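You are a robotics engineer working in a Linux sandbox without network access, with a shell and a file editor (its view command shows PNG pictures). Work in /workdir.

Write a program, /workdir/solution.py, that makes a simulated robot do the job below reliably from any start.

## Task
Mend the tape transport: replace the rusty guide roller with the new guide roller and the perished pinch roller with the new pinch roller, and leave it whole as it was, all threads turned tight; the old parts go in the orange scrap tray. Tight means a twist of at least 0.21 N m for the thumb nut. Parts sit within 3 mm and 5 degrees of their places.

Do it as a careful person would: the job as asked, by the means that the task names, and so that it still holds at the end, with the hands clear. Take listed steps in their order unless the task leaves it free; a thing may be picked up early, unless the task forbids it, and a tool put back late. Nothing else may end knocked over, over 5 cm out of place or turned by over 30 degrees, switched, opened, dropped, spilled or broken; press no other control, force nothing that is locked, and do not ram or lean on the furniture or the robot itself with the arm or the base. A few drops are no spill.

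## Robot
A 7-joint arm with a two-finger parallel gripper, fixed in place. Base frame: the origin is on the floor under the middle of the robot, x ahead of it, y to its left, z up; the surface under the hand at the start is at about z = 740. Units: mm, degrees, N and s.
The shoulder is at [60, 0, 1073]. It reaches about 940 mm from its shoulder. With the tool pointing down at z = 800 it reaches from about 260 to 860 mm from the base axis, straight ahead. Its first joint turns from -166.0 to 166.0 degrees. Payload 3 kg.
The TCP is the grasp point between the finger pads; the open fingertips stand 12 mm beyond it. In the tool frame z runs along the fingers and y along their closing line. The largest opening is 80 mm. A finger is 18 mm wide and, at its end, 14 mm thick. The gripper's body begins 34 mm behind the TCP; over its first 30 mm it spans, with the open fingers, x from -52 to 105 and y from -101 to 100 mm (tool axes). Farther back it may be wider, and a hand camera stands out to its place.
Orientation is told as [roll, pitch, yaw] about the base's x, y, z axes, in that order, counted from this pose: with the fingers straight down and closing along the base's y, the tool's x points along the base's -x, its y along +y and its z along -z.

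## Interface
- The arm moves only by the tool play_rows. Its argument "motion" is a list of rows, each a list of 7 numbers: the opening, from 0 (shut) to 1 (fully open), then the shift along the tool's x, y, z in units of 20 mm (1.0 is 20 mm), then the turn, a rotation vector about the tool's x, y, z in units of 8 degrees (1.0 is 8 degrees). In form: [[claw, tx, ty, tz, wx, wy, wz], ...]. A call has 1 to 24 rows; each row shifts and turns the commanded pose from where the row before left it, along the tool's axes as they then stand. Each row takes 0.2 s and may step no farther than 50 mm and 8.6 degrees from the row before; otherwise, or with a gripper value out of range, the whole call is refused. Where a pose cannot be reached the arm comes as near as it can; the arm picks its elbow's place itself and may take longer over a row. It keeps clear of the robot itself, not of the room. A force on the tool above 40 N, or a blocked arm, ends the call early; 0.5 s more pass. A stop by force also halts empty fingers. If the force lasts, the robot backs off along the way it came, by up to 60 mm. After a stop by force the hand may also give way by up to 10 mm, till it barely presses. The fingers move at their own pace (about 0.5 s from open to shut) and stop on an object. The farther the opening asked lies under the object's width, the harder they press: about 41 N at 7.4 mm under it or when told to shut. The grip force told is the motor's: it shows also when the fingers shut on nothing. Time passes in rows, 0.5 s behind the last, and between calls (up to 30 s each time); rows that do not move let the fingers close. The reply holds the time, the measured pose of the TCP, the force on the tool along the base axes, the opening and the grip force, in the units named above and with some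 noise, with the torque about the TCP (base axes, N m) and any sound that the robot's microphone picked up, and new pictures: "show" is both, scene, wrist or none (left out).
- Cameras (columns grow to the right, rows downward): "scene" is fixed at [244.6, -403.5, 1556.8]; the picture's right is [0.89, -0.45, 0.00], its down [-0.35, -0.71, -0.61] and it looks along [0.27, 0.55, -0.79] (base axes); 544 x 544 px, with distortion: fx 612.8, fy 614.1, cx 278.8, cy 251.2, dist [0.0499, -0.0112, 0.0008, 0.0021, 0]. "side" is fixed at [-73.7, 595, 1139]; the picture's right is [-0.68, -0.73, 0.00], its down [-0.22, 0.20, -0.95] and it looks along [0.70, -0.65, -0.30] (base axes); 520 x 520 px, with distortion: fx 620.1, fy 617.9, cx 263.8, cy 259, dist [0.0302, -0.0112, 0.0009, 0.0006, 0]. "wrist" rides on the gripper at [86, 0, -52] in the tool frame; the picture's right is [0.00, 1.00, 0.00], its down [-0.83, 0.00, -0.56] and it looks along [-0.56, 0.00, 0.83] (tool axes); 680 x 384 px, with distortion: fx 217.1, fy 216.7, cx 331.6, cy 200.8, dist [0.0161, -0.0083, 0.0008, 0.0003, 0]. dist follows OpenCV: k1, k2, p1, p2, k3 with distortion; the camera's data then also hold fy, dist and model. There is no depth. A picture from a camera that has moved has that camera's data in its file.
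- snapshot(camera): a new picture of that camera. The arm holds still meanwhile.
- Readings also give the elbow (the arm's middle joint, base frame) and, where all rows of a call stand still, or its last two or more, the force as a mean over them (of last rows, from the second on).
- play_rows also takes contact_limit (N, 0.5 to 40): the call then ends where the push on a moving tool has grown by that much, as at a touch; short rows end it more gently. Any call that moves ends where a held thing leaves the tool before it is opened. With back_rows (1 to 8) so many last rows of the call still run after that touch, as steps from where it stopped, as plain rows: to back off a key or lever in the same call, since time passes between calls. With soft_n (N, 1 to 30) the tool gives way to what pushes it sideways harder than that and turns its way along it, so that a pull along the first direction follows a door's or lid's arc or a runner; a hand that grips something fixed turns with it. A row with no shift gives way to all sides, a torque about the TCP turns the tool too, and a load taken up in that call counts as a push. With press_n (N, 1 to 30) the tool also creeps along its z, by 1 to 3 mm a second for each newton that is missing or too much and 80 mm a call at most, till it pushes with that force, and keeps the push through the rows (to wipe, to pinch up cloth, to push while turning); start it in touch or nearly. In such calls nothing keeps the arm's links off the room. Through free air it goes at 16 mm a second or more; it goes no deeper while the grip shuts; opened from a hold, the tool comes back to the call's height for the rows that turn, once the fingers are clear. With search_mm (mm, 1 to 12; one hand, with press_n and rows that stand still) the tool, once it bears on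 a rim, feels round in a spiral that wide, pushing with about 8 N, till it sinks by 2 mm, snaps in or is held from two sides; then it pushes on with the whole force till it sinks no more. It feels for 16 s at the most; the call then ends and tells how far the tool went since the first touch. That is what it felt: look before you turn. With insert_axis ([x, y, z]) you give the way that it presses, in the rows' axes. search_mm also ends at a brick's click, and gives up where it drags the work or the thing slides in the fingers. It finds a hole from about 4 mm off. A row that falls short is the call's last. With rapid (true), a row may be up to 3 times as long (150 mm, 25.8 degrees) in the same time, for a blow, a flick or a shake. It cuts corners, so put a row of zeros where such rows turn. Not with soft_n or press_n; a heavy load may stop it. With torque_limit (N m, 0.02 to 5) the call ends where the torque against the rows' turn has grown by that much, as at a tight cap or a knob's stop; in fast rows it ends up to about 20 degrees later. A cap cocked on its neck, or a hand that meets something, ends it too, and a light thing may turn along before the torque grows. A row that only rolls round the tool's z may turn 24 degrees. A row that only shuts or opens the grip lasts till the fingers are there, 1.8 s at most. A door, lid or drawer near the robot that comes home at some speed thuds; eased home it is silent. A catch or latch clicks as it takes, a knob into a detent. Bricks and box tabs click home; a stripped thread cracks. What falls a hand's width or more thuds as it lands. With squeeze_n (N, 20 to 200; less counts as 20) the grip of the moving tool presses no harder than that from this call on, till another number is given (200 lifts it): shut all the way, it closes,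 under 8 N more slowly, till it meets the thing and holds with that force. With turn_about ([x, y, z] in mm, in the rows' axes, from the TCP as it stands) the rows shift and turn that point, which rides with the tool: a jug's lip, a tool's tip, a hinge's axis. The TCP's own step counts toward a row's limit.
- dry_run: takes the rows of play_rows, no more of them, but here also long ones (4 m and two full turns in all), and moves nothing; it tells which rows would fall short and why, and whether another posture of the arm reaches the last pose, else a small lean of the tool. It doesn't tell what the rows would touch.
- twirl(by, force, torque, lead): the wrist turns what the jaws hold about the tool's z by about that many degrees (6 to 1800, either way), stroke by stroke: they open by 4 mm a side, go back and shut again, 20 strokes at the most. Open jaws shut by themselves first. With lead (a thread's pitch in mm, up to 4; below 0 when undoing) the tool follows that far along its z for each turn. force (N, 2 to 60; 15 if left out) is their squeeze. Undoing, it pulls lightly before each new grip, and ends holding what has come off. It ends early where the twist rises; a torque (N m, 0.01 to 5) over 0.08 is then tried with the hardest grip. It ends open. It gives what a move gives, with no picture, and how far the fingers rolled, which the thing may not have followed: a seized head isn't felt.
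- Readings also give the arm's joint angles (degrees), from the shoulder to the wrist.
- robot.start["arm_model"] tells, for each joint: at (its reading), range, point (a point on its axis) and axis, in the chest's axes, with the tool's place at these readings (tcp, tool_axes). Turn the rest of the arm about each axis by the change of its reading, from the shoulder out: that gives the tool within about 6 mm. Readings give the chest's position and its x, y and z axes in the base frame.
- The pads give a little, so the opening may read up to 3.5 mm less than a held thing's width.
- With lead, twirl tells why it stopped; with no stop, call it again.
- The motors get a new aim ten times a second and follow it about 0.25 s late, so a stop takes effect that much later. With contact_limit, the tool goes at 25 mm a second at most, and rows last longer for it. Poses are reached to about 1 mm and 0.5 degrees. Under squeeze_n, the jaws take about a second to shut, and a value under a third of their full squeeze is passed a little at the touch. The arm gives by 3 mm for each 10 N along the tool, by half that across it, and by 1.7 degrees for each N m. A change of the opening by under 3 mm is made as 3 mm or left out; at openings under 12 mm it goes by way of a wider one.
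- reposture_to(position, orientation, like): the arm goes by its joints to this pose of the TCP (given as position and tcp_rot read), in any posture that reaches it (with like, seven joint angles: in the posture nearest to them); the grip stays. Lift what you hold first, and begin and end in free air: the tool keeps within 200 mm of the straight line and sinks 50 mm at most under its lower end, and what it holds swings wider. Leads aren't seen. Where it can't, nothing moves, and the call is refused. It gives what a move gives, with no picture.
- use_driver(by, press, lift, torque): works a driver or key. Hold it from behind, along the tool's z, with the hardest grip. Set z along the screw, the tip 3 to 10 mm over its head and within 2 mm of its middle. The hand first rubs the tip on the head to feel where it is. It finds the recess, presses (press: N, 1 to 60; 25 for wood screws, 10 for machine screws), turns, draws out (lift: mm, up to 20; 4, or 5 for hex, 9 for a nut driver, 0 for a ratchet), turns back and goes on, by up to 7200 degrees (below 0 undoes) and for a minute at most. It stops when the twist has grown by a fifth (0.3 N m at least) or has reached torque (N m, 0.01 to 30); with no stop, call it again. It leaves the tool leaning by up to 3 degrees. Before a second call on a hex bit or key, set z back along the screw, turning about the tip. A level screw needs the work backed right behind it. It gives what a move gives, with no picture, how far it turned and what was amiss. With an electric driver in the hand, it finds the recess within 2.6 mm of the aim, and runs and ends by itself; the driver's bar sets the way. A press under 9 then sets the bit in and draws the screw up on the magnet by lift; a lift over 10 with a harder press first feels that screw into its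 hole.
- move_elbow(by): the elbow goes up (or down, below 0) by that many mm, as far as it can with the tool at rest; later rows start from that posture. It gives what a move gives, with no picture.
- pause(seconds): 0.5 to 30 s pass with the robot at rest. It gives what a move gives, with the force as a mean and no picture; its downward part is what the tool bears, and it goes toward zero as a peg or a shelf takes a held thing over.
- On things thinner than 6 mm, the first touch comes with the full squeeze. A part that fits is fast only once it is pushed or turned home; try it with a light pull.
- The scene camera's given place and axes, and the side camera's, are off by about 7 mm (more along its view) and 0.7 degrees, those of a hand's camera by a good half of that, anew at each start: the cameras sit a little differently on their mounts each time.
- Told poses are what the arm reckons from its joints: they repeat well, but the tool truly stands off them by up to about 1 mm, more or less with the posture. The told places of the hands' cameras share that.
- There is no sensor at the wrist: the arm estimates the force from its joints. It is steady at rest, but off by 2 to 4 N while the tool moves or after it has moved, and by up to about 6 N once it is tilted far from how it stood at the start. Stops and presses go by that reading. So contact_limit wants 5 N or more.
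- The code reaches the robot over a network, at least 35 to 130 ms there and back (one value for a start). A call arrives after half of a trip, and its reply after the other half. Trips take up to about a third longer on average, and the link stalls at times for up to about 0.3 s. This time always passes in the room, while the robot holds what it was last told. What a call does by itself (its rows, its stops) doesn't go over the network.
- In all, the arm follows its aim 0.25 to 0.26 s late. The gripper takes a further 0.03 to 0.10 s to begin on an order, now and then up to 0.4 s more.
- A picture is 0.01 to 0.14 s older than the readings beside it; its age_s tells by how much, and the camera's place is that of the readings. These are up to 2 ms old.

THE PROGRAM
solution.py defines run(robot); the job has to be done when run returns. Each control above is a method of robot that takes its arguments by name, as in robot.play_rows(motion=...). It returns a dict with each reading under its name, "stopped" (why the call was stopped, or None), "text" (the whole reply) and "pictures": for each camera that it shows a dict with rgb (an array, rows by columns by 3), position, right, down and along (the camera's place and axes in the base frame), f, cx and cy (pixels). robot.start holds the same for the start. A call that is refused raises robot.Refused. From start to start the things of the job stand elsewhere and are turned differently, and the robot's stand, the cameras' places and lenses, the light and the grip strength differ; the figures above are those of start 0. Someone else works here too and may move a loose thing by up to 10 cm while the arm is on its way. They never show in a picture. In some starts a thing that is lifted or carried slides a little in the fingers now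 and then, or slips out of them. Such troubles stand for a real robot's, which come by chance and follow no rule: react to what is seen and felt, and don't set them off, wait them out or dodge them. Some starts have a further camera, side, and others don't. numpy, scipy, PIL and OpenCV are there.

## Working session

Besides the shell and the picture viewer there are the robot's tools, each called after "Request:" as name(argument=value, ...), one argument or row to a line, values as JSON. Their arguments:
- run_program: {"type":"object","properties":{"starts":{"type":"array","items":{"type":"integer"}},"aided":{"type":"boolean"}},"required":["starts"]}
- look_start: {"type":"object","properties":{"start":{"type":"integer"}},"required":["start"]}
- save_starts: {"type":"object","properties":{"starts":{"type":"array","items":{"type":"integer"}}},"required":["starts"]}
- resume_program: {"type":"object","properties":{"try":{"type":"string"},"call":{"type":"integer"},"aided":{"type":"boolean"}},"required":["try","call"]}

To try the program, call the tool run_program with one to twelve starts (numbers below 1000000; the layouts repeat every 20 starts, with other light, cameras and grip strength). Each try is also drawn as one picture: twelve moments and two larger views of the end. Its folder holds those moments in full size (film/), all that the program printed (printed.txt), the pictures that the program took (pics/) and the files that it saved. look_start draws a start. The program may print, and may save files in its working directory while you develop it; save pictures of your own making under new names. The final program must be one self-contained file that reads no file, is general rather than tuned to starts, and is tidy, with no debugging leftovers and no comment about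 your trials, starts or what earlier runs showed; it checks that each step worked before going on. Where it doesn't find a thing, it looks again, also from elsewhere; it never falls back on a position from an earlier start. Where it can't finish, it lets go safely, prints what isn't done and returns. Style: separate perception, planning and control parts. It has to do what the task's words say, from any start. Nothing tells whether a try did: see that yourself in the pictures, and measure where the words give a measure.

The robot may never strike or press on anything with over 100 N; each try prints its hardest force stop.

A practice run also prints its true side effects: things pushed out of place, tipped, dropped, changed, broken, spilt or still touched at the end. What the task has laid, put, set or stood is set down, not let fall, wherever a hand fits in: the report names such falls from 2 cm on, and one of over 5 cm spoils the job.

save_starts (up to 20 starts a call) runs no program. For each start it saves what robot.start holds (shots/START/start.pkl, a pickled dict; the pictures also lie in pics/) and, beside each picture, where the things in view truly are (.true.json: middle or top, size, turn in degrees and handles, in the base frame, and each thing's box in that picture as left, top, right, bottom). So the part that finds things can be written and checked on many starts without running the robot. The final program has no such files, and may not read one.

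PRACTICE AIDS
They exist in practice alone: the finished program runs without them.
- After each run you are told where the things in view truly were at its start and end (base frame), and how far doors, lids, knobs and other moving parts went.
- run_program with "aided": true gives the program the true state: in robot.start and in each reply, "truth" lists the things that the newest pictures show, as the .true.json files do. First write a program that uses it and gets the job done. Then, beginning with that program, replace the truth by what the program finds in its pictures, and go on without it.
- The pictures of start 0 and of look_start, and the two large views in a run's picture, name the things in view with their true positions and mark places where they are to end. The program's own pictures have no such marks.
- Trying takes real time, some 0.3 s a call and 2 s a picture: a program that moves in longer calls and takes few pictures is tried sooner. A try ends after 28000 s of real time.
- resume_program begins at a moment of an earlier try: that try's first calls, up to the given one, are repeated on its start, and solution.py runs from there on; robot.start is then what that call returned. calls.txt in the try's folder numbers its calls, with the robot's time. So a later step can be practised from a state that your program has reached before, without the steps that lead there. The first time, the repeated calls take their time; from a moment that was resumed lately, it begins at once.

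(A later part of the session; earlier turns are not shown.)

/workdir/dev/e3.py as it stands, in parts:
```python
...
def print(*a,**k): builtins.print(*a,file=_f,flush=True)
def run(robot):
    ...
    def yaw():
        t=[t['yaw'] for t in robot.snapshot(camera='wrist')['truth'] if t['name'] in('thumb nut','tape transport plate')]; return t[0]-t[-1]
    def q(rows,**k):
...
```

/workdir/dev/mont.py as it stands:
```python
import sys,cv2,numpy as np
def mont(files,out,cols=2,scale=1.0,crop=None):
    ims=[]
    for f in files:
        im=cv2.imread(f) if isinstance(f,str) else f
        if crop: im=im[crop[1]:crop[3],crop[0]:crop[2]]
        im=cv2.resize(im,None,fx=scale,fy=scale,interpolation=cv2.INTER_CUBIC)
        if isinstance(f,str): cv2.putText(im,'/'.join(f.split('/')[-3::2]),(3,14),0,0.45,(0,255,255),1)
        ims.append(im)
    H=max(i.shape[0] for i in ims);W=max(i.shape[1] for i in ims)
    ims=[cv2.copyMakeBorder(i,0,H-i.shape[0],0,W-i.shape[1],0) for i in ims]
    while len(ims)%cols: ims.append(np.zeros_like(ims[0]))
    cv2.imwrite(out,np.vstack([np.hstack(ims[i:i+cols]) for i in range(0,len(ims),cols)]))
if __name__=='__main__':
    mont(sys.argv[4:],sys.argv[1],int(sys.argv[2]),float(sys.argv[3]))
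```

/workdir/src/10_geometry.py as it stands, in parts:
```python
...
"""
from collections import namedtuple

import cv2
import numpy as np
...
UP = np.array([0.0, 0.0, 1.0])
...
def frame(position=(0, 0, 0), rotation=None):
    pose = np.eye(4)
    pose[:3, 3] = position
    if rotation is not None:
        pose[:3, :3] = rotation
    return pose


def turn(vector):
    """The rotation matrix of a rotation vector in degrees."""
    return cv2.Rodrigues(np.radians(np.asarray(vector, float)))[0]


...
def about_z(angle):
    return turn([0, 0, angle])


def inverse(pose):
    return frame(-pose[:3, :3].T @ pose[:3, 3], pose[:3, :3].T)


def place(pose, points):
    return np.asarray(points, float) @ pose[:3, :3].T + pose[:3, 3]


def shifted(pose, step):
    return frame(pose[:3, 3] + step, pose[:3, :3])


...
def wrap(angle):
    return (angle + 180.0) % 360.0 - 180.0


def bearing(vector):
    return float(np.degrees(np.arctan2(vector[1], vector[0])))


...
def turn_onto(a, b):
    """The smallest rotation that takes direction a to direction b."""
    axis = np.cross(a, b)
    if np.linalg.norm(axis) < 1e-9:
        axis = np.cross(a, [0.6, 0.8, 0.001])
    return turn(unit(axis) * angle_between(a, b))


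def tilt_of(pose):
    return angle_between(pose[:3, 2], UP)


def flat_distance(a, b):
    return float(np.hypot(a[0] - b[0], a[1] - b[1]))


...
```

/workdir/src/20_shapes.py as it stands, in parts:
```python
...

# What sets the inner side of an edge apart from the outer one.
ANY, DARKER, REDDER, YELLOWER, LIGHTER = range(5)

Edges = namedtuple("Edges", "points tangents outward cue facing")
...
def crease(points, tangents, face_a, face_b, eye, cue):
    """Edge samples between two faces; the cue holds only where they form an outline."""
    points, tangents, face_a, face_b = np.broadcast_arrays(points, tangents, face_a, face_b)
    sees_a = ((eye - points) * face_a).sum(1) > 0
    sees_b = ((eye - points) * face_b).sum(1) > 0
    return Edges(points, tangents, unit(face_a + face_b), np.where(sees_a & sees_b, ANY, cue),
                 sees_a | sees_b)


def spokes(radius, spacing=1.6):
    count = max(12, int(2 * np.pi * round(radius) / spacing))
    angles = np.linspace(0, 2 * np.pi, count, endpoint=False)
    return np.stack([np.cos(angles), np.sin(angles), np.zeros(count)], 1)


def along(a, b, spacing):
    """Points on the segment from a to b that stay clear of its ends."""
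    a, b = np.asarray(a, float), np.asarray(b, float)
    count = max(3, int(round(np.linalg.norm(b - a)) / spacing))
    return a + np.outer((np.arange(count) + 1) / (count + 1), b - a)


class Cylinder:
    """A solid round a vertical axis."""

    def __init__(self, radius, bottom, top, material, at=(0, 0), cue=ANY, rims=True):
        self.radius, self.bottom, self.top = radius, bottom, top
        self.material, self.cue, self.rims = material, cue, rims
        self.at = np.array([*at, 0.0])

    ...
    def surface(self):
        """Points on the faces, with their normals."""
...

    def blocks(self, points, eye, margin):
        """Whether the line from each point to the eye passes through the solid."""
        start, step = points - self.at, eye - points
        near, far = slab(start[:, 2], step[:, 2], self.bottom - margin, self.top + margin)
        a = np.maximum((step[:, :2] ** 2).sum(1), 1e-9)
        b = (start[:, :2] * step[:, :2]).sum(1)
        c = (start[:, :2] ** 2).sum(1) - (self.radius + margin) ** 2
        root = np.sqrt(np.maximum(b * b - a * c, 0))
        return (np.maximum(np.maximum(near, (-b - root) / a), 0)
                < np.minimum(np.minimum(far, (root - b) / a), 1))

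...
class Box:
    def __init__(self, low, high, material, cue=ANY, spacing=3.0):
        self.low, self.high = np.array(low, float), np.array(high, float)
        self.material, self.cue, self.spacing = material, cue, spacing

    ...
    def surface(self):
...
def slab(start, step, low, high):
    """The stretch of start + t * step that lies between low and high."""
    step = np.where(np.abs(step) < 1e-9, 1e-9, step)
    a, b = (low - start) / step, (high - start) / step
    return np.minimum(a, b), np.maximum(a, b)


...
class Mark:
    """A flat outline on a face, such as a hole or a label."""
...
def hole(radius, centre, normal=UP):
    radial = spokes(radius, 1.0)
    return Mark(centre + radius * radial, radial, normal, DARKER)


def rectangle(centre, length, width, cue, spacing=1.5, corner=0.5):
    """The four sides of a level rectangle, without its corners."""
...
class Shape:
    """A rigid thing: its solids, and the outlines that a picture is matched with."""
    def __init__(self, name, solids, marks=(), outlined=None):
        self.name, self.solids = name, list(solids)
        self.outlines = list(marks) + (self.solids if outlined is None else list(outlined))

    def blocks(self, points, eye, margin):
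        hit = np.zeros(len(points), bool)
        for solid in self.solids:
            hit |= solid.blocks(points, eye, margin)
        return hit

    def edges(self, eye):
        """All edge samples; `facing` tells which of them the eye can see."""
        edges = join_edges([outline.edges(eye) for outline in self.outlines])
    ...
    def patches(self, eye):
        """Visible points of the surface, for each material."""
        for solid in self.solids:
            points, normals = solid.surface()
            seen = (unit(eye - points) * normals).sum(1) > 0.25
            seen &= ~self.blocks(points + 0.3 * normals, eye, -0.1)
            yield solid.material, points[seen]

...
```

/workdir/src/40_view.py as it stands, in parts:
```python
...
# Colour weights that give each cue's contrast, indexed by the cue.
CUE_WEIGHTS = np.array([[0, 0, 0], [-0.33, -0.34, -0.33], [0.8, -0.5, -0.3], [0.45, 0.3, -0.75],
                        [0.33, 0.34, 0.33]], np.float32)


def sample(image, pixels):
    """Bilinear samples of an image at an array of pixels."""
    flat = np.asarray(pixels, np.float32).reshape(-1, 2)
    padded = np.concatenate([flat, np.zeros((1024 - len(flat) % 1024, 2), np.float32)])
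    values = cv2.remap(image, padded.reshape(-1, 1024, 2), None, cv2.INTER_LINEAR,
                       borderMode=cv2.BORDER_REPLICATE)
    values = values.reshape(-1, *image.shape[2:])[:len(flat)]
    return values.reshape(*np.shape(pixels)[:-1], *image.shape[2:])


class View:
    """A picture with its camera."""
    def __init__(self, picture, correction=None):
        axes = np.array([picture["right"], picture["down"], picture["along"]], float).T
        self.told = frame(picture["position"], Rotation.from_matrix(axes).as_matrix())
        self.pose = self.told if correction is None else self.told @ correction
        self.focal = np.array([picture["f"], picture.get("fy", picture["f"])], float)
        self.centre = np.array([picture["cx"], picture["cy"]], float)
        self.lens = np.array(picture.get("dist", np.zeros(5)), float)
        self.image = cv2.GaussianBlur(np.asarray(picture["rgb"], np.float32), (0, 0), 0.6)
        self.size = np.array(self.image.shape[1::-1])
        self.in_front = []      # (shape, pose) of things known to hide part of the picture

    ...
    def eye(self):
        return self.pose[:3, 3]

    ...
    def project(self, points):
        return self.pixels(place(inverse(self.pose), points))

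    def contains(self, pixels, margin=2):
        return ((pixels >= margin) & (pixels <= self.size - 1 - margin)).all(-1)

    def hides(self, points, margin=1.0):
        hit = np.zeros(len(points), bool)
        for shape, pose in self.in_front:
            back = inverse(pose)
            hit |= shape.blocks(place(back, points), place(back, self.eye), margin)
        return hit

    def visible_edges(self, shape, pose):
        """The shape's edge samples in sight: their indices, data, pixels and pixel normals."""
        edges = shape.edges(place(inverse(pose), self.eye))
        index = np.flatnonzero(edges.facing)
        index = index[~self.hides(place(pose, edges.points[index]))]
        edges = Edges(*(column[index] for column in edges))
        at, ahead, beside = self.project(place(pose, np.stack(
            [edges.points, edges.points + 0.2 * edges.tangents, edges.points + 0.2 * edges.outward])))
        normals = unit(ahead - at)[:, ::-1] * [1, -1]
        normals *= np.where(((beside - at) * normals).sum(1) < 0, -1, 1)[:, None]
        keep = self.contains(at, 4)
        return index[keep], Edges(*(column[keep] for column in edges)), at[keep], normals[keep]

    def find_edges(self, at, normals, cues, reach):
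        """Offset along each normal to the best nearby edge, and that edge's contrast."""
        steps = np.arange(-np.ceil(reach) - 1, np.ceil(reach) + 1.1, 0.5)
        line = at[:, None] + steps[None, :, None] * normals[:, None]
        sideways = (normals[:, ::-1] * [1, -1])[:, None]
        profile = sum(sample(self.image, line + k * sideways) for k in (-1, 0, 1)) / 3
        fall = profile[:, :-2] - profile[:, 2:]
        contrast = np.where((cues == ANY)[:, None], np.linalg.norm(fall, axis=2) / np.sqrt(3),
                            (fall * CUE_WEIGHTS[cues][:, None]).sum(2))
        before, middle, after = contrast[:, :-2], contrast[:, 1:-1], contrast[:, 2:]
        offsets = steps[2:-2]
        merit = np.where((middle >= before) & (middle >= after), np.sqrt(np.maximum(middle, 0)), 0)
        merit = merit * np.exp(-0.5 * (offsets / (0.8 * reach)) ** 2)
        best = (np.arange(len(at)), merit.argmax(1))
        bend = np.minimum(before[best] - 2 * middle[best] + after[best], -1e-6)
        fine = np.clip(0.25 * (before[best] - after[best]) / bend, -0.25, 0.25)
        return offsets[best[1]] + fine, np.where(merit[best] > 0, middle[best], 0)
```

```bash
cd /workdir && python - <<'E'
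import re
s=open('src/20_shapes.py').read()
s=s.replace('''# What sets the inner side of an edge apart from the outer one.
ANY, DARKER, REDDER, YELLOWER, LIGHTER = range(5)
''','''# What sets the inner side of an edge apart from the outer one. A crease lies between two
# visible faces and may not show at all.
CREASE, ANY, DARKER, REDDER, YELLOWER = range(5)
''')
s=s.replace("np.where(sees_a & sees_b, ANY, cue),","np.where(sees_a & sees_b, CREASE, cue),")
s=s.replace('''def spokes(radius, spacing=1.6):
    count = max(12, int(2 * np.pi * round(radius) / spacing))''','''def spokes(radius, spacing=2.0):
    count = max(12, int(2 * np.pi * radius / spacing))''')
s=s.replace("count = max(3, int(round(np.linalg.norm(b - a)) / spacing))","count = max(3, int(np.linalg.norm(b - a) / spacing))")
s=s.replace('''    def blocks(self, points, eye, margin):
        """Whether the line from each point''','''    def hull(self):
        """Points all over the solid, for telling how near something comes."""
        rings = [radius * spokes(radius, 4.0) for radius in np.arange(self.radius, 0, -6.0)]
        heights = np.linspace(self.bottom, self.top, 2 + int((self.top - self.bottom) / 6))
        return self.at + np.concatenate([rings[0] + height * UP for height in heights]
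                                        + [ring + height * UP for ring in rings[1:]
                                           for height in (self.bottom, self.top)])

    def blocks(self, points, eye, margin):
        """Whether the line from each point''')
s=s.replace('''    def blocks(self, points, eye, margin):
        near, far = slab(points, eye''','''    def hull(self):
        size = self.high - self.low
        spacing = max(5.0, np.median(size) / 15)
        shares = [np.linspace(0, 1, 2 + int(length / spacing)) for length in size]
        grid = np.stack(np.meshgrid(*shares), -1).reshape(-1, 3)
        return self.low + grid[(grid % 1 == 0).any(1)] * size

    def blocks(self, points, eye, margin):
        near, far = slab(points, eye''')
s=s.replace('''        self.outlines = list(marks) + (self.solids if outlined is None else list(outlined))
''','''        self.outlines = list(marks) + (self.solids if outlined is None else list(outlined))

    @cached_property
    def hull(self):
        return np.concatenate([solid.hull() for solid in self.solids])

    @cached_property
    def radius(self):
        return float(np.linalg.norm(self.hull, axis=1).max())
''')
s=s.replace('''        for solid in self.solids:
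            points, normals = solid.surface()''','''        for solid in self.solids:
            if solid.material is None:
                continue
            points, normals = solid.surface()''')
s=s.replace("def __init__(self, radius, bottom, top, material, at=(0, 0), cue=ANY, rims=True):","def __init__(self, radius, bottom, top, material=None, at=(0, 0), cue=ANY, rims=True):")
s=s.replace("def __init__(self, low, high, material, cue=ANY, spacing=3.0):","def __init__(self, low, high, material=None, cue=ANY, spacing=3.0):")
open('src/20_shapes.py','w').write(s)
s=open('src/10_geometry.py').read()
s=s.replace("from collections import namedtuple\n","from collections import namedtuple\nfrom functools import cached_property\n")
open('src/10_geometry.py','w').write(s)
s=open('src/40_view.py').read()
s=s.replace('''CUE_WEIGHTS = np.array([[0, 0, 0], [-0.33, -0.34, -0.33], [0.8, -0.5, -0.3], [0.45, 0.3, -0.75],
                        [0.33, 0.34, 0.33]], np.float32)''','''CUE_WEIGHTS = np.array([[0, 0, 0], [0, 0, 0], [-0.33, -0.34, -0.33], [0.8, -0.5, -0.3],
                        [0.45, 0.3, -0.75]], np.float32)''')
s=s.replace("np.where((cues == ANY)[:, None]","np.where((cues <= ANY)[:, None]")
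s=s.replace('''    def contains(self''','''    def cast(self, pixels, height):
        """Where the lines of sight through pixels meet a level plane; NaN where they miss it."""
        flat = cv2.undistortPoints(((pixels - self.centre) / self.focal).reshape(-1, 1, 2),
                                   np.eye(3), self.lens).reshape(-1, 2)
        rays = np.column_stack([flat, np.ones(len(flat))]) @ self.pose[:3, :3].T
        fall = np.where(rays[:, 2] < -0.05, rays[:, 2], np.nan)
        return self.eye + rays * ((height - self.eye[2]) / fall)[:, None]

    def scale_at(self, point):
        """Pixels per mm at a point."""
        return self.focal[0] / max(place(inverse(self.pose), point)[2], 20.0)

    def shows(self, points, margin=2):
        """Whether points lie before the camera and within the picture."""
        local = place(inverse(self.pose), points)
        return (local[..., 2] > 20) & self.contains(self.pixels(local), margin)

    def contains(self''')
s=s.replace('''    def visible_edges(self, shape, pose):
        """The shape's edge samples in sight: their indices, data, pixels and pixel normals."""
        edges = shape.edges(place(inverse(pose), self.eye))
        index = np.flatnonzero(edges.facing)
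        index = index[~self.hides(place(pose, edges.points[index]))]
        edges = Edges(*(column[index] for column in edges))
''','''    def visible_edges(self, shape, pose, screened=True):
        """The shape's edge samples in sight, with their pixels and pixel normals."""
        edges = shape.edges(place(inverse(pose), self.eye))
        index = np.flatnonzero(edges.facing)
        if screened:
            index = index[~self.hides(place(pose, edges.points[index]), shape)]
        edges = Edges(*(column[index] for column in edges))
''')
s=s.replace('''        keep = self.contains(at, 4)
        return index[keep], Edges(''','''        keep = self.shows(place(pose, edges.points), 4 if screened else -40)
        return Edges(''')
s=s.replace('''    def hides(self, points, margin=1.0):
        hit = np.zeros(len(points), bool)
        for shape, pose in self.in_front:
            back = inverse(pose)
            hit |= shape.blocks(place(back, points), place(back, self.eye), margin)
        return hit
''','''    def hides(self, points, owner=None):
        """Which points are behind a known thing other than the one they belong to."""
        hit = np.zeros(len(points), bool)
        for shape, pose, margin in self.in_front:
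            if shape is not owner:
                back = inverse(pose)
                hit |= shape.blocks(place(back, points), place(back, self.eye), margin)
        return hit
''')
s=s.replace("# (shape, pose) of things known to hide part of the picture","# (shape, pose, margin) of things that hide part of the picture")
s=s.rstrip()+'''

    @cached_property
    def colours(self):
        """For each pixel: brightness, and red and blue against green, all as logarithms."""
        level = np.log(self.image + 6.0)
        return np.dstack([level.mean(2), level[..., 0] - level[..., 1], level[..., 2] - level[..., 1]])

    @cached_property
    def edge_maps(self):
        """For each of some directions, how clearly an edge runs across it close to each pixel."""
        across, down = (cv2.Sobel(self.image, cv2.CV_32F, *order, scale=0.25) for order in ((1, 0), (0, 1)))
        xx, xy, yy = ((a * b).mean(2) for a, b in ((across, across), (across, down), (down, down)))
        clear = (xx + yy) / (xx + yy + 80.0)
        direction = 0.5 * np.arctan2(2 * xy, xx - yy)
        maps = [clear * np.cos(direction - np.float32(np.pi * k / DIRECTIONS)) ** 8
                for k in range(DIRECTIONS)]
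        return np.stack([cv2.GaussianBlur(cv2.dilate(one, np.ones((2, 2))), (0, 0), 0.8) for one in maps])
'''
s=s.replace('''

def sample(image''','''DIRECTIONS = 12


def sample(image''',1).replace("np.float32)\nDIRECTIONS","np.float32)\nDIRECTIONS")
s=s.replace("cv2.dilate(one, np.ones((2, 2)))","cv2.dilate(one, None)")
open('src/40_view.py','w').write(s)
E
cat > src/30_models.py <<'E'


# A material is a range of brightness, of red against green and of blue against green.
RED = ((2.8, 5.6), (0.65, 3.0), (-0.45, 0.35))
ORANGE = ((2.8, 5.6), (0.45, 1.6), (-1.8, -0.4))
BRASS = ((2.8, 5.6), (0.05, 0.65), (-1.8, -0.35))
WOOD = ((3.9, 5.6), (0.08, 0.5), (-0.9, -0.2))
BLACK = ((0.0, 4.1), (-0.25, 0.16), (-0.2, 0.25))
BROWN = ((3.0, 4.9), (0.1, 0.5), (-0.55, -0.05))
RUST = ((3.0, 5.2), (0.35, 1.1), (-0.8, -0.1))
STEEL = ((3.6, 5.7), (-0.17, 0.22), (-0.25, 0.2))

# The plate's frame lies in the middle of its top; y points from the rollers to the heads.
PLATE_HEIGHT = 22.0
GUIDE_PIN, POST, PINCH_PIN, CAPSTAN = (-46.0, -34.0), (0.0, -34.0), (46.0, -34.0), (60.0, -12.0)
PIN_TOP, STUD_TOP, PITCH = 46.0, 53.0, 1.0


def plate_shape():
    block = Box([-75, 27.85, 0], [35, 61.05, 5.2], cue=DARKER)
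    solids = [Box([-119, -74, -PLATE_HEIGHT], [119, 74, 0]), block]
    solids += [Box([x - 12, 31, 0], [x + 12, 57, 30]) for x in (-56, -20, 16)]
    solids += [Cylinder(8.5, 0, 37, at=POST), Cylinder(3, 37, STUD_TOP, at=POST),
               Cylinder(4, 0, 39, at=CAPSTAN)]
    for pin in (GUIDE_PIN, PINCH_PIN):
        solids += [Cylinder(6, 0, 12, at=pin), Cylinder(3, 12, PIN_TOP, at=pin)]
    marks = rectangle(np.array([0, 0, 0.35]), 238.5, 148.4, ANY, spacing=4.0, corner=8.0)
    for x, y, length in ((-46, -66, 29.8), (46, -66, 29.8), (80.2, 44, 39.8)):
        marks += rectangle(np.array([x, y, 0.5]), length, 8.9, DARKER, spacing=2.0)
    return Shape("plate", solids, marks, [block])


def tray_shape():
    walls = [Box([-65, y, 0], [65, y + 4, 30], ORANGE) for y in (-55, 51)]
    walls += [Box([x, -55, 0], [x + 4, 55, 30], ORANGE) for x in (-65, 61)]
    return Shape("scrap tray", walls + [Box([-65, -55, 0], [65, 55, TRAY_FLOOR], ORANGE)],
                 outlined=[Box([-65, -55, 0], [65, 55, 30], cue=REDDER)])


def board_shape():
    slab_ = Box([-65, -50, 0], [65, 50, 9], WOOD, YELLOWER)
    pegs = [Cylinder(3, 9, 21, at=(x, y)) for x in (-30, 30) for y in (-15, 15)]
    return Shape("roller board", [slab_] + pegs, outlined=[slab_])


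def bore(radius, half_height, x=0.0):
    return [hole(radius, np.array([x, 0, side * half_height]), side * UP) for side in (-1, 1)]


def guide_shape(name, material, cue):
    return Shape(name, [Cylinder(15.5, 9, 12, material, cue=cue),
                        Cylinder(15.5, -12, -9, material, cue=cue),
                        Cylinder(12, -9, 9, material, cue=cue, rims=False)], bore(3.2, 12))


def pinch_shape(name, material, cue):
    return Shape(name, [Cylinder(20, -10, 10, material, cue=cue),
                        Cylinder(9, -12, 12, BRASS, cue=YELLOWER)], bore(3.05, 12))


def nut_shape():
    return Shape("thumb nut", [Cylinder(13.8, -2.5, 7.5, BRASS, cue=YELLOWER),
                               Cylinder(7, -7.5, -2.5, BRASS, cue=YELLOWER)], bore(3.05, 7.5))


def bridge_shape():
    return Shape("roller bridge", [Box([-56, -9, -4], [56, 9, 4], RED, REDDER)],
                 [mark for x in (-46, 0, 46) for mark in bore(3.5, 4, x)])


class Part(namedtuple("Part", "shape material width height grip_height seat pin_top round reversible")):
    """A loose part: it is gripped grip_height above its middle, and seat is its place on the plate."""

    @property
    def name(self):
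        return self.shape.name


TRAY_FLOOR = 4.0
PLATE, TRAY, BOARD = plate_shape(), tray_shape(), board_shape()
LEAFLET = Shape("leaflet", [Box([-215, 180, -PLATE_HEIGHT], [215, 380, 250])])

NEW_GUIDE = Part(guide_shape("new guide roller", STEEL, ANY), STEEL,
                 31, 24, 8.0, frame([*GUIDE_PIN, 24]), PIN_TOP, True, True)
OLD_GUIDE = NEW_GUIDE._replace(shape=guide_shape("rusty guide roller", RUST, ANY), material=RUST)
NEW_PINCH = Part(pinch_shape("new pinch roller", BLACK, DARKER), BLACK,
                 40, 24, 5.0, frame([*PINCH_PIN, 24]), PIN_TOP, True, True)
OLD_PINCH = NEW_PINCH._replace(shape=pinch_shape("perished pinch roller", BROWN, ANY), material=BROWN)
BRIDGE = Part(bridge_shape(), RED, 18, 8, 9.2, frame([*POST, 41]), STUD_TOP, False, True)
NUT = Part(nut_shape(), BRASS, 28, 15, 6.3, frame([*POST, 52.5]), STUD_TOP, True, False)


def assembly_shape():
    """The plate as it is found, with the rollers, the bridge and the nut on it."""
    x, y = POST
    bridge = Box([x - 56, y - 9, 37], [x + 56, y + 9, 45], RED, REDDER)
    nut = Cylinder(13.8, 50, 60, BRASS, POST, YELLOWER)
    rollers = [Cylinder(15.5, 12, 36, at=GUIDE_PIN), Cylinder(20, 14, 34, at=PINCH_PIN)]
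    return Shape("tape transport", PLATE.solids + rollers + [bridge, nut], PLATE.outlines, [bridge, nut])


ASSEMBLY = assembly_shape()

# The hand, in the tool's frame.
FULL_OPENING, FINGERTIP = 80.0, 11.8
CAMERA_MOUNT = frame([86.3, 0, -51.4], turn_onto(UP, np.array([-0.562, 0, 0.8271])) @ about_z(90))


def finger_boxes(opening, inner, outer, low, high):
    half = opening / 2
    return [Box([-9.5, half + inner, low], [9.5, half + outer, high]),
            Box([-9.5, -half - outer, low], [9.5, -half - inner, high])]


def finger_shape(opening):
    return Shape("fingers", finger_boxes(opening, 0, 14, -8, FINGERTIP) + finger_boxes(opening, 1, 24, -40, -8))


def hand_shape(opening):
    body = [Box([-52, -101, -110], [52, 101, -34]), Box([0, -32, -110], [110, 32, -34]),
            Box([-70, -70, -260], [70, 70, -110])]
    return Shape("hand", finger_shape(opening).solids + body)


def pad_shape(opening):
    """The outlines of the dark finger pads, which tell where the hand's camera sits."""
    marks = []
    for side in (-1, 1):
        inner, outer = side * (opening / 2 + 1), side * (opening / 2 + 9.2)
        front, sideways = np.array([1.0, 0, 0]), np.array([0.0, side, 0])
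        marks += [Mark(along([9.24, outer, -6], [9.24, outer, 8], 1), sideways, front, DARKER),
                  Mark(along([8, outer, -5.6], [-8, outer, -5.6], 1), sideways, -UP, DARKER),
                  Mark(along([9.24, inner, 8.8], [9.24, outer, 8.8], 1), UP, front, DARKER),
                  Mark(along([-9.8, inner, -5.6], [-9.8, outer - side, -5.6], 1), -front, -UP, DARKER)]
    return Shape("pads", [], marks)
E
cat > src/45_fit.py <<'E'


Sighting = namedtuple("Sighting", "pose score")


def nudged(pose, change):
    """The pose after a small shift and a small turn about its own origin, both in base axes."""
    return frame(pose[:3, 3] + change[:3], turn(change[3:]) @ pose[:3, :3])


def align(pairs, poses_for, spread, reaches):
    """Find the values at which shapes lie on the edges in their pictures.

    pairs holds (view, shape); poses_for(values) gives a pose for each pair; spread tells how far
    each value is expected to be from zero; reaches are the search widths of the rounds in pixels.
    """
    spread = np.maximum(spread, 1e-4)
    values = np.zeros(len(spread))
    for reach in reaches:
        matches = []
        for (view, shape), pose in zip(pairs, poses_for(values)):
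            edges, at, normals = view.visible_edges(shape, pose)
            offsets, contrast = view.find_edges(at, normals, edges.cue, reach)
            matches.append((view, edges.points, at + offsets[:, None] * normals,
                            normals * (contrast / np.hypot(contrast, 8.0))[:, None]))

        def misses(trial):
            return np.concatenate([((view.project(place(pose, points)) - found) * normals).sum(1)
                                   for (view, points, found, normals), pose
                                   in zip(matches, poses_for(trial))])

        miss = misses(values)
        slopes = np.stack([(misses(values + step) - miss) / 0.01 for step in 0.01 * np.eye(len(values))], 1)
        change = np.zeros(len(values))
        for tolerance in (0.6 * reach, 0.4 * reach, 0.3 * reach):
            weights = 1 / (1 + ((miss + slopes @ change) / tolerance) ** 2) ** 2
            change = -np.linalg.solve(slopes.T @ (slopes * weights[:, None]) + np.diag(spread ** -2),
                                      slopes.T @ (weights * miss) + values / spread ** 2)
        values = values + change
    return values


def refine(shape, pose, views, spread, reaches=(3, 2.5, 2, 1.5, 1.5)):
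    change = align([(view, shape) for view in views], lambda values: [nudged(pose, values)] * len(views),
                   np.array(spread, float), reaches)
    return nudged(pose, change)


def is_made_of(colours, material):
    low, high = np.array(material, np.float32).T
    return ((colours >= low) & (colours <= high)).all(-1)


def edge_support(view, shape, pose):
    """The share of the shape's outline that the picture confirms."""
    edges, at, normals = view.visible_edges(shape, pose)
    offsets, contrast = view.find_edges(at, normals, edges.cue, 2.0)
    found = contrast ** 2 / (contrast ** 2 + 25) * np.exp(-0.5 * (offsets / 0.8) ** 2)
    weights = np.where(edges.cue == CREASE, 0.3, 1.0)
    return float(found @ weights / (weights.sum() + 6))


def colour_support(view, shape, pose):
    """The share of the shape's visible surface that has its material's colour."""
    right = [np.ones(1, bool)]
    for material, points in shape.patches(place(inverse(pose), view.eye)):
        points = place(pose, points)
        points = points[view.shows(points) & ~view.hides(points, shape)]
        right.append(is_made_of(sample(view.colours, view.project(points)), material))
    return float(np.concatenate(right).mean())


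def judge(shape, pose, views):
    return Sighting(pose, float(np.mean([
        edge_support(view, shape, pose) * (0.2 + 0.8 * colour_support(view, shape, pose)) for view in views])))


def best_shift(view, shape, pose, shifts, screened=False):
    """Try the shape at many shifts from a pose; return the one that suits the edges best."""
    edges, _, normals = view.visible_edges(shape, pose, screened)
    if len(normals) < 12:
        return Sighting(pose, 0.0)
    some = slice(None, None, 1 + len(normals) // 250)
    points, normals = place(pose, edges.points[some]), normals[some]
    weights = np.where(edges.cue[some] == CREASE, 0.3, 1.0)
    direction = np.rint(np.arctan2(normals[:, 1], normals[:, 0]) / np.pi * DIRECTIONS).astype(int) % DIRECTIONS
    pixels = np.rint(view.project(points + shifts[:, None])).astype(int)
    x, y = np.moveaxis(np.clip(pixels, 0, view.size - 1), -1, 0)
    scores = (view.edge_maps[direction, y, x] * view.contains(pixels, 1)) @ weights / weights.sum()
    return Sighting(shifted(pose, shifts[scores.argmax()]), float(scores.max()))


def lattice(reaches, step):
    """Shifts up to the given reaches along x, y and z."""
    spans = [step * np.arange(-int(reach / step), int(reach / step) + 1) for reach in reaches]
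    return np.stack(np.meshgrid(*spans), -1).reshape(-1, 3)


def best_of(shape, guesses, views, spread, count):
    """Refine the most promising of some rough sightings; return the best one, if any."""
    tried, best = [], None
    for guess in sorted(guesses, key=lambda one: -one.score):
        if sum(flat_distance(guess.pose[:3, 3], pose[:3, 3]) < 15 for pose in tried) >= max(4, count // 2):
            continue
        tried.append(guess.pose)
        sighting = judge(shape, refine(shape, guess.pose, views, spread), views)
        if best is None or sighting.score > best.score:
            best = sighting
        if len(tried) == count:
            break
    return best
E
cat > dev/core.py <<'E'
import glob,os
_src=''.join(open(f).read() for f in sorted(glob.glob('/workdir/src/*.py')))
open('/tmp/solution_dev.py','w').write(_src)
exec(compile(_src,'/tmp/solution_dev.py','exec'))
import pickle,json,sys,time
sys.path.insert(0,'/workdir/dev')
from mont import mont
np.set_printoptions(precision=2,suppress=True,linewidth=200)
def overlay(view,items,scale=3,crop=None,pad=25,text=''):
    im=cv2.resize(np.clip(view.image,0,255).astype(np.uint8)[:,:,::-1],None,fx=scale,fy=scale,interpolation=cv2.INTER_CUBIC)
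    allp=[]
    for shape,pose in items:
        e,at,n=view.visible_edges(shape,pose)
        allp.append(at)
        for p,c in zip(at,e.cue):
            cv2.circle(im,tuple(np.round(((p+.5)*scale-.5)*16).astype(int)),12,[(255,0,0),(255,255,0),(0,255,0),(255,0,255),(0,0,255)][c],-1,cv2.LINE_AA,4)
    if crop=='auto':
        a=np.concatenate(allp)
        if len(a)==0: return im[:50,:50]
        crop=(*np.maximum(a.min(0)-pad,0).astype(int),*(a.max(0)+pad).astype(int))
    if crop: im=im[int(crop[1]*scale):int(crop[3]*scale),int(crop[0]*scale):int(crop[2]*scale)].copy()
    if text: cv2.putText(im,text,(2,12),0,0.42,(0,255,255),1)
    return im
STARTS6=(0,1,2,3,4,5,7,9,10,12,16,18)
def load6(s): return pickle.load(open(f'/workdir/runs/006_start{s}/log.pkl','rb'))
def truth_of(l): return {t['name']:t for t in l['truth']}
E
cat > dev/t1.py <<'E'
from core import *
print(CAMERA_MOUNT)
from scipy.optimize import least_squares
out={}
for s in STARTS6:
    L=load6(s); T=truth_of(L[0])['tape transport plate']; P=frame([*T['centre'][:2],762],about_z(T['yaw']))
    V=[View(l['pic']) for l in L[:5]]; t0=time.time()
    seen=[]
    for v in V:
        v.in_front=[(finger_shape(80),v.told@inverse(CAMERA_MOUNT),5)]
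        g=best_shift(v,ASSEMBLY,P,lattice((12,12,12),1.5),True)
        p=refine(ASSEMBLY,g.pose,[v],(5,5,5,1,1,1),(4,3,2,2,1.5)); seen.append(p)
    sc=[judge(ASSEMBLY,p,[v]).score for p,v in zip(seen,V)]
    def apparent(x,v,pose): return v.told@inverse(frame(x[:3],turn(x[3:6])))@inverse(v.told)@pose
    def plate(x): return nudged(P,np.r_[x[6:9],0,0,x[9]])
    pts=np.array([[100,60,0],[-100,60,0],[100,-60,0],[-100,-60,0.]])
    x0=least_squares(lambda x:np.r_[np.concatenate([(place(apparent(x,v,plate(x)),pts)-place(p,pts)).ravel() for v,p in zip(V,seen)]),x/np.array([5,5,5,.5,.5,.5,20,20,3,5])],np.zeros(10)).x
    pads=pad_shape(80.1)
    Vp=[View(l['pic']) for l in L[:5]]
    pairs=[(v,ASSEMBLY) for v in V]+[(v,pads) for v in Vp]
    d=align(pairs,lambda d:[apparent(x0+d,v,plate(x0+d)) for v in V]+[apparent(x0+d,v,v.told@inverse(CAMERA_MOUNT)) for v in V],np.array([3,3,3,.5,.5,.5,3,3,3,1]),(4,3,2,2,1.5,1.5))
    x=x0+d
    print(s,np.array(sc),x0[:6],x,np.array([edge_support(v,ASSEMBLY,apparent(x,v,plate(x))) for v in V]).min().round(2),np.array([edge_support(v,pads,apparent(x,v,v.told@inverse(CAMERA_MOUNT))) for v in Vp]).mean().round(2),round(time.time()-t0,1))
    out[s]=(frame(x[:3],turn(x[3:6])),plate(x))
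pickle.dump(out,open('/workdir/dev/cal6.pkl','wb'))
E
cd dev && python t1.py
```

```text
[[  0.    -0.83  -0.56  86.3 ]
 [  1.     0.     0.     0.  ]
 [  0.    -0.56   0.83 -51.4 ]
 [  0.     0.     0.     1.  ]]
0 [0.75 0.74 0.75 0.73 0.69] [ 2.88  1.25  5.65 -0.44  0.23  0.1 ] [ 2.96  0.01  6.79 -0.57  0.21  0.15  0.89 -0.18 -0.01 -0.03] 0.71 0.86 2.3
1 [0.8  0.79 0.79 0.76 0.78] [ 2.82  1.25 -3.04  0.    0.1  -0.09] [ 2.71  1.88 -4.23 -0.06  0.15 -0.14  0.82  0.31  0.28 -0.3 ] 0.78 0.82 2.3
2 [0.74 0.75 0.73 0.74 0.74] [ 3.22 -3.15 -5.03 -0.15 -0.09 -0.09] [ 3.11 -2.95 -5.98 -0.28 -0.03 -0.21  0.04 -0.56  0.31 -0.01] 0.74 0.85 2.3
3 [0.78 0.77 0.76 0.65 0.76] [-1.75  2.05 -0.96 -0.09  0.01  0.  ] [-1.94  2.   -1.26 -0.17  0.05  0.1  -0.77  0.8  -0.29  0.15] 0.76 0.86 2.1
4 [0.75 0.76 0.76 0.76 0.71] [ 0.65  0.38  2.3  -0.06  0.19  0.12] [ 0.53 -0.06  2.79 -0.09  0.22  0.1  -0.25 -0.21  0.05 -0.11] 0.74 0.84 2.1
5 [0.73 0.75 0.69 0.68 0.67] [ 0.87  1.99 -0.18 -0.11 -0.1  -0.04] [ 0.46  2.09 -1.05 -0.25  0.03 -0.17  0.51  0.88  0.51 -0.02] 0.69 0.81 2.1
7 [0.71 0.73 0.7  0.72 0.7 ] [ 3.89 -1.28  0.55  0.2   0.12  0.11] [ 3.24 -1.62  0.45  0.11  0.33 -0.06  0.29  0.24  0.26  0.13] 0.68 0.81 2.0
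9 [0.76 0.76 0.75 0.73 0.74] [ 2.    1.55 -5.66  0.07  0.34  0.11] [ 1.18  2.5  -7.68 -0.03  0.65 -0.25 -0.11 -0.16  0.41  0.12] 0.74 0.82 1.9
10 [0.77 0.77 0.75 0.69 0.74] [-5.17  2.65 -5.45 -0.11 -0.06  0.03] [-5.8   3.95 -7.59 -0.15  0.19 -0.27  0.29  0.08  0.35  0.43] 0.75 0.78 1.8
12 [0.75 0.77 0.73 0.75 0.75] [ 0.89 -1.45 -3.39  0.32  0.29  0.29] [ 0.74 -1.19 -3.95  0.29  0.32  0.28  0.24  0.73 -0.1   0.02] 0.73 0.84 1.8
16 [0.74 0.73 0.72 0.74 0.76] [ 2.12 -1.29 -1.32  0.02  0.09  0.07] [ 1.67 -1.48 -1.54 -0.08  0.23 -0.01  0.66 -0.21  0.08 -0.12] 0.74 0.85 2.0
18 [0.69 0.73 0.7  0.71 0.7 ] [1.01 0.41 2.61 0.05 0.13 0.05] [ 0.69 -0.13  2.88 -0.03  0.25 -0.14  0.7   0.85  0.15 -0.19] 0.65 0.84 2.1
```

```bash
cd /workdir && cat > src/47_find.py <<'E'


FREE = (6, 6, 6, 12, 12, 12)        # how freely a loose part is fitted: mm, then degrees
LEVEL = (6, 6, 1, 0, 0, 3)          # the same for a thing that stands on the table
SURE = 0.45                         # the least score of a sighting that is believed


def coloured_blobs(view, material, height, least, most):
    """The middles of patches of a colour whose area, in square mm at that height, is in a range."""
    mask = cv2.morphologyEx(is_made_of(view.colours, material).astype(np.uint8), cv2.MORPH_OPEN, np.ones((3, 3)))
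    count, labels = cv2.connectedComponents(cv2.dilate(mask, np.ones((5, 5))))
    middles = []
    for label in range(1, count):
        pixels = np.argwhere((labels == label) & (mask > 0))[:, ::-1].astype(float)
        points = view.cast(pixels, height)
        if len(pixels) >= 25 and not np.isnan(points).any():
            middle = points.mean(0)
            if least <= len(pixels) / view.scale_at(middle) ** 2 <= most:
                middles.append(view.project(middle))
    return middles


def coloured_cells(view, material, middle, reach):
    """Pixels, some 20 mm apart, round which the picture has both that colour and edges."""
    cells = middle + lattice((reach, reach, 0), 20.0)
    cells = cells[(np.linalg.norm(cells - middle, axis=1) <= reach + 10) & view.shows(cells, 8)]
    cells = cells[~view.hides(cells + 12 * UP)]
    around = view.project(cells[:, None] + lattice((14, 14, 0), 2.0))
    share = is_made_of(sample(view.colours, around), material).mean(1)
    edges = sample(view.edge_maps.max(0), around).mean(1)
    return list(view.project(cells[(share > 0.2) & (edges > 0.12)]))


def search(shape, views, pixels, stances, reach, spread, count=10):
    """The best sighting near some pixels of the first view, in stances given as (rotation, height)."""
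    view, guesses = views[0], []
    for pixel in pixels:
        for rotation, height in stances:
            position = view.cast(pixel, height)[0]
            if not np.isnan(position).any():
                shifts = lattice((reach, reach, 0), max(1.8 / view.scale_at(position), reach / 10))
                guesses.append(best_shift(view, shape, frame(position, rotation), shifts))
    return best_of(shape, guesses, views, spread, count)


def find_assembly(view, table):
    """Look for the whole transport by its red bridge."""
    guesses = []
    for pixel in coloured_blobs(view, RED, table + PLATE_HEIGHT + 45, 300, 4000):
        bridge = view.cast(pixel, table + PLATE_HEIGHT + 45)[0]
        shifts = lattice((36, 36, 0), max(3.0, 2.0 / view.scale_at(bridge)))
        for yaw in range(0, 360, 4):
            pose = frame(bridge, about_z(yaw)) @ frame([-POST[0], -POST[1], -45])
            guesses.append(best_shift(view, ASSEMBLY, pose, shifts))
    return best_of(ASSEMBLY, guesses, [view], (8, 8, 8, 1, 1, 3), 6)


def find_level_thing(shape, material, view, table):
    """Look for the tray or the board."""
    top = shape.hull[:, 2].max()
    pixels = [view.project(view.cast(pixel, table + top / 2)[0] - top / 2 * UP)
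              for pixel in coloured_blobs(view, material, table + top / 2, 4000, 40000)]
    return search(shape, [view], pixels, [(about_z(yaw), table) for yaw in range(0, 180, 5)], 25, LEVEL, 4)


def resting_stances(part, floors):
    """Ways in which a part may stand, lean or lie on floors of the given heights."""
    if part.round:
        tilts = (0, 25, 55, 90) if part.reversible else (0, 30, 65, 100, 145, 180)
        rotations = [about_z(yaw) @ turn([tilt, 0, 0]) for tilt in tilts
                     for yaw in range(0, 360, 45 if 0 < tilt < 180 else 360)]
    else:
        rotations = [about_z(yaw) @ turn([tilt, 0, 0]) for tilt in (0, 90) for yaw in range(0, 180, 5)]
    return [(rotation, floor - (part.shape.hull @ rotation[2]).min()) for floor in floors for rotation in rotations]


def find_part(part, views, middle, reach, floors):
    """Look for a loose part, however it lies, within reach of a point."""
    view = views[0]
    if part.round:
        pixels = coloured_cells(view, part.material, np.array([*middle[:2], floors[0] + part.height / 2]), reach)
    else:
        pixels = [pixel for pixel in coloured_blobs(view, part.material, floors[0], 300, 6000)
                  if flat_distance(view.cast(pixel, floors[0])[0], middle) < reach + 40]
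    return search(part.shape, views, pixels, resting_stances(part, floors), 11 if part.round else 30, FREE)
E
cat > dev/t2.py <<'E'
from core import *
for s in range(int(sys.argv[1]),20,2):
    d=pickle.load(open(f'/workdir/shots/{s}/start.pkl','rb'))
    T={}
    for f in glob.glob(f'/workdir/shots/{s}/pics/*.true.json'):
        j=json.load(open(f)); j=j['things'] if isinstance(j,dict) else j
        T.update({t['name']:t for t in j})
    T=T.get('tape transport plate'); o=[]
    for cam,p in d['pictures'].items():
        t0=time.time(); v=View(p); g=find_assembly(v,740)
        o.append(f"{cam} "+("none" if g is None else f"{g.score:.2f} d={flat_distance(g.pose[:3,3],T['centre']):.0f} y={wrap(bearing(g.pose[:3,0])-T['yaw']):.0f}")+f" {time.time()-t0:.0f}s")
    print(s,' | '.join(o),flush=True)
E
cd dev && export OMP_NUM_THREADS=1 && (python t2.py 0 & python t2.py 1; wait)
```

```text
0 scene 0.67 d=14 y=0 3s | wrist 0.57 d=8 y=0 4s | side 0.65 d=6 y=-0 3s
1 scene 0.72 d=19 y=-0 4s | wrist 0.69 d=4 y=-0 4s | side 0.69 d=10 y=-0 3s
2 scene 0.52 d=16 y=1 3s | wrist 0.63 d=7 y=-0 3s | side 0.50 d=25 y=0 4s
3 scene 0.53 d=18 y=0 4s | wrist 0.64 d=5 y=0 4s | side 0.65 d=4 y=1 3s
4 scene 0.66 d=8 y=0 2s | wrist 0.65 d=5 y=-0 3s | side 0.50 d=10 y=0 1s
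5 scene 0.47 d=7 y=-0 3s | wrist 0.72 d=1 y=-0 3s | side 0.61 d=17 y=-1 3s
7 scene 0.59 d=28 y=0 3s | wrist 0.49 d=5 y=0 2s | side 0.46 d=7 y=2 1s
6 scene 0.55 d=13 y=-0 6s | wrist 0.70 d=9 y=0 5s | side 0.43 d=43 y=-0 2s
9 scene 0.60 d=17 y=0 3s | wrist 0.63 d=6 y=-0 4s | side 0.55 d=8 y=0 1s
8 scene 0.56 d=3 y=1 5s | wrist 0.57 d=3 y=0 4s | side 0.63 d=5 y=0 2s
11 scene 0.68 d=10 y=-1 3s | wrist 0.60 d=4 y=0 5s | side 0.60 d=4 y=-0 4s
10 scene 0.49 d=14 y=-1 3s | wrist 0.58 d=7 y=0 2s | side 0.67 d=7 y=-0 3s
13 scene 0.60 d=1 y=-0 5s | wrist 0.73 d=5 y=0 4s | side 0.57 d=22 y=0 2s
15 scene 0.69 d=6 y=1 3s | wrist 0.75 d=3 y=0 5s | side 0.47 d=16 y=1 3s
17 scene 0.55 d=9 y=0 5s | wrist 0.66 d=8 y=-0 4s | side 0.52 d=17 y=0 2s
19 scene 0.62 d=7 y=-0 5s | wrist 0.69 d=3 y=-0 5s | side 0.58 d=8 y=0 3sTraceback (most recent call last):
  File "/workdir/dev/t2.py", line 11, in <module>
    o.append(f"{cam} "+("none" if g is None else f"{g.score:.2f} d={flat_distance(g.pose[:3,3],T['centre']):.0f} y={wrap(bearing(g.pose[:3,0])-T['yaw']):.0f}")+f" {time.time()-t0:.0f}s")
                                                                                               ~^^^^^^^^^^
TypeError: 'NoneType' object is not subscriptable
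```

```bash
cd /workdir/dev && export OMP_NUM_THREADS=1 && sed -i "s/T=T.get('tape transport plate'); o=\[\]/T=T.get('tape transport plate') or dict(centre=[0,0],yaw=0); o=[]/" t2.py && cat > t3.py <<'E'
from core import *
cal=pickle.load(open('/workdir/dev/cal6.pkl','rb'))
ims=[]
for s in STARTS6[int(sys.argv[1])::2]:
    L=load6(s); C,P=cal[s]; T={}
    for l in L: T.update(truth_of(l))
    def view(i):
        v=View(L[i]['pic'],C); v.in_front=[(finger_shape(80),v.told@inverse(CAMERA_MOUNT),1.5),(ASSEMBLY,P,1.0)]; return v
    v=view(0); o=[]; items=[]
    def rep(n,g,t,t0):
        if g is None: o.append(n+' none'); return
        d=g.pose[:3,3]-t['centre']; tl=tilt_of(g.pose); tl=min(tl,180-tl)
        o.append(f"{n} {g.score:.2f} d={np.hypot(*d[:2]):.1f},{d[2]:.1f} "+(f"t={tl:.0f}/{t['tilt']}" if n[0] in 'gp' else f"y={wrap(2*(bearing(g.pose[:3,0])-t['yaw']))/2:.0f}")+f" {time.time()-t0:.0f}s")
    for n,sh,m,k in (('tray',TRAY,ORANGE,'scrap tray'),('board',BOARD,WOOD,'roller board')):
        t0=time.time(); g=find_level_thing(sh,m,v,740); rep(n,g,T[k],t0)
        if g: items.append((sh,g.pose))
    for n,part,k,i in (('g',NEW_GUIDE,'guide roller',7),('p',NEW_PINCH,'pinch roller',5)):
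        t0=time.time(); g=find_part(part,[v],np.array(T['roller board']['centre']),150,[744]); rep(n,g,T[k],t0)
        if g: items.append((part.shape,g.pose))
        t0=time.time(); w=[view(i),view(i+1)]; g=find_part(part,w,np.array(T[k]['centre']),25,[744]); rep(n+'2',g,T[k],t0)
    print(s,' | '.join(o),flush=True)
    cv2.imwrite(f'/tmp/o{s}.png',overlay(v,items,1.5,(0,20,680,240)))
E
(python t3.py 0 & python t3.py 1; wait); python t2.py 12; python mont.py ../pics/m.png 2 1 /tmp/o{0,1,2,3,4,5,7,9,10,12,16,18}.png
```

```text
0 tray 0.77 d=0.4,-15.5 y=0 1s | board 0.50 d=1.7,-10.7 y=0 0s | g 0.42 d=4.0,-2.4 t=0/0 6s | g2 0.65 d=0.8,0.5 t=0/0 2s | p 0.79 d=2.5,-1.6 t=1/0 1s | p2 0.82 d=0.8,-0.1 t=0/0 1s
1 tray 0.71 d=0.9,-15.1 y=-0 1s | board 0.54 d=2.7,-10.5 y=-1 0s | g 0.62 d=2.9,-0.4 t=0/0 6s | g2 0.47 d=3.6,0.6 t=15/0 2s | p 0.79 d=1.4,0.5 t=0/0 1s | p2 0.81 d=0.4,0.5 t=0/0 1s
2 tray 0.69 d=0.6,-14.3 y=-0 1s | board 0.46 d=0.9,-11.1 y=-0 0s | g 0.45 d=2.5,-2.2 t=1/0 5s | g2 0.64 d=0.4,0.0 t=0/0 2s | p 0.66 d=0.7,0.4 t=26/27 1s | p2 0.68 d=0.4,0.4 t=27/27 1s
3 tray 0.71 d=1.1,-16.2 y=0 1s | board 0.48 d=2.1,-10.8 y=0 0s | g 0.50 d=3.4,-1.6 t=1/0 6s | g2 0.69 d=0.7,0.2 t=0/0 1s | p 0.72 d=1.7,-0.6 t=30/31 1s | p2 0.74 d=0.8,-0.6 t=31/31 1s
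4 tray 0.65 d=1.3,-15.4 y=-0 1s | board 0.39 d=1.2,-11.1 y=-1 0s | g 0.54 d=0.3,0.4 t=28/27 5s | g2 0.62 d=0.3,0.1 t=28/27 2s | p 0.75 d=1.5,-1.1 t=18/18 1s | p2 0.83 d=0.5,-0.2 t=18/18 1s
5 tray 0.64 d=0.4,-14.6 y=0 1s | board 0.43 d=1.2,-9.6 y=0 0s | g 0.55 d=2.6,-0.1 t=1/0 5s | g2 0.59 d=1.4,1.3 t=1/0 2s | p 0.75 d=3.8,-1.4 t=27/27 1s | p2 0.75 d=0.8,0.0 t=27/27 1s
9 tray 0.63 d=0.8,-15.7 y=-0 1s | board 0.48 d=1.4,-10.3 y=0 0s | g 0.60 d=1.3,-0.6 t=1/0 5s | g2 0.66 d=0.2,1.0 t=0/0 2s | p 0.81 d=2.0,-1.2 t=32/31 1s | p2 0.81 d=0.4,-0.2 t=31/31 1s
7 tray 0.61 d=1.2,-14.2 y=0 1s | board 0.42 d=1.0,-10.1 y=1 0s | g 0.54 d=1.4,1.6 t=29/29 6s | g2 0.56 d=1.3,0.1 t=29/29 2s | p 0.73 d=0.8,-0.1 t=24/24 1s | p2 0.71 d=1.3,-0.5 t=24/24 1s
12 tray 0.77 d=1.0,-14.8 y=-0 1s | board 0.45 d=1.1,-11.1 y=0 0s | g 0.43 d=4.0,-3.0 t=0/0 5s | g2 0.65 d=0.2,0.3 t=0/0 2s | p 0.68 d=0.7,-0.0 t=27/28 1s | p2 0.70 d=0.9,0.2 t=27/28 1s
10 tray 0.82 d=1.9,-14.9 y=1 1s | board 0.53 d=1.2,-10.4 y=0 0s | g 0.43 d=3.4,-1.2 t=0/0 6s | g2 0.60 d=0.5,0.7 t=0/0 1s | p 0.57 d=3.4,-0.3 t=25/25 1s | p2 0.78 d=0.5,0.7 t=25/25 1s
16 tray 0.81 d=1.5,-15.4 y=0 1s | board 0.48 d=1.0,-10.0 y=-0 0s | g 0.62 d=0.8,-0.1 t=1/0 5s | g2 0.60 d=0.8,0.4 t=1/0 2s | p 0.79 d=2.4,-1.7 t=0/0 1s | p2 0.79 d=0.6,-0.2 t=0/0 1s
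18 tray 0.79 d=0.8,-14.6 y=-0 1s | board 0.42 d=2.1,-11.0 y=-0 0s | g 0.38 d=4.3,-1.9 t=0/0 7s | g2 0.57 d=1.1,-0.6 t=0/0 2s | p 0.73 d=3.1,-2.3 t=31/31 1s | p2 0.73 d=1.2,-1.8 t=31/31 2s
12 scene 0.59 d=570 y=-45 3s | wrist 0.54 d=585 y=-45 3s | side 0.52 d=579 y=-45 3s
14 scene 0.60 d=7 y=0 5s | wrist 0.51 d=2 y=0 2s | side 0.37 d=17 y=1 2s
16 scene 0.66 d=7 y=0 5s | wrist 0.56 d=5 y=-0 3s | side 0.60 d=11 y=-1 3s
18 scene 0.56 d=584 y=-45 3s | wrist 0.50 d=579 y=-45 2s | side 0.59 d=582 y=-44 2s
```

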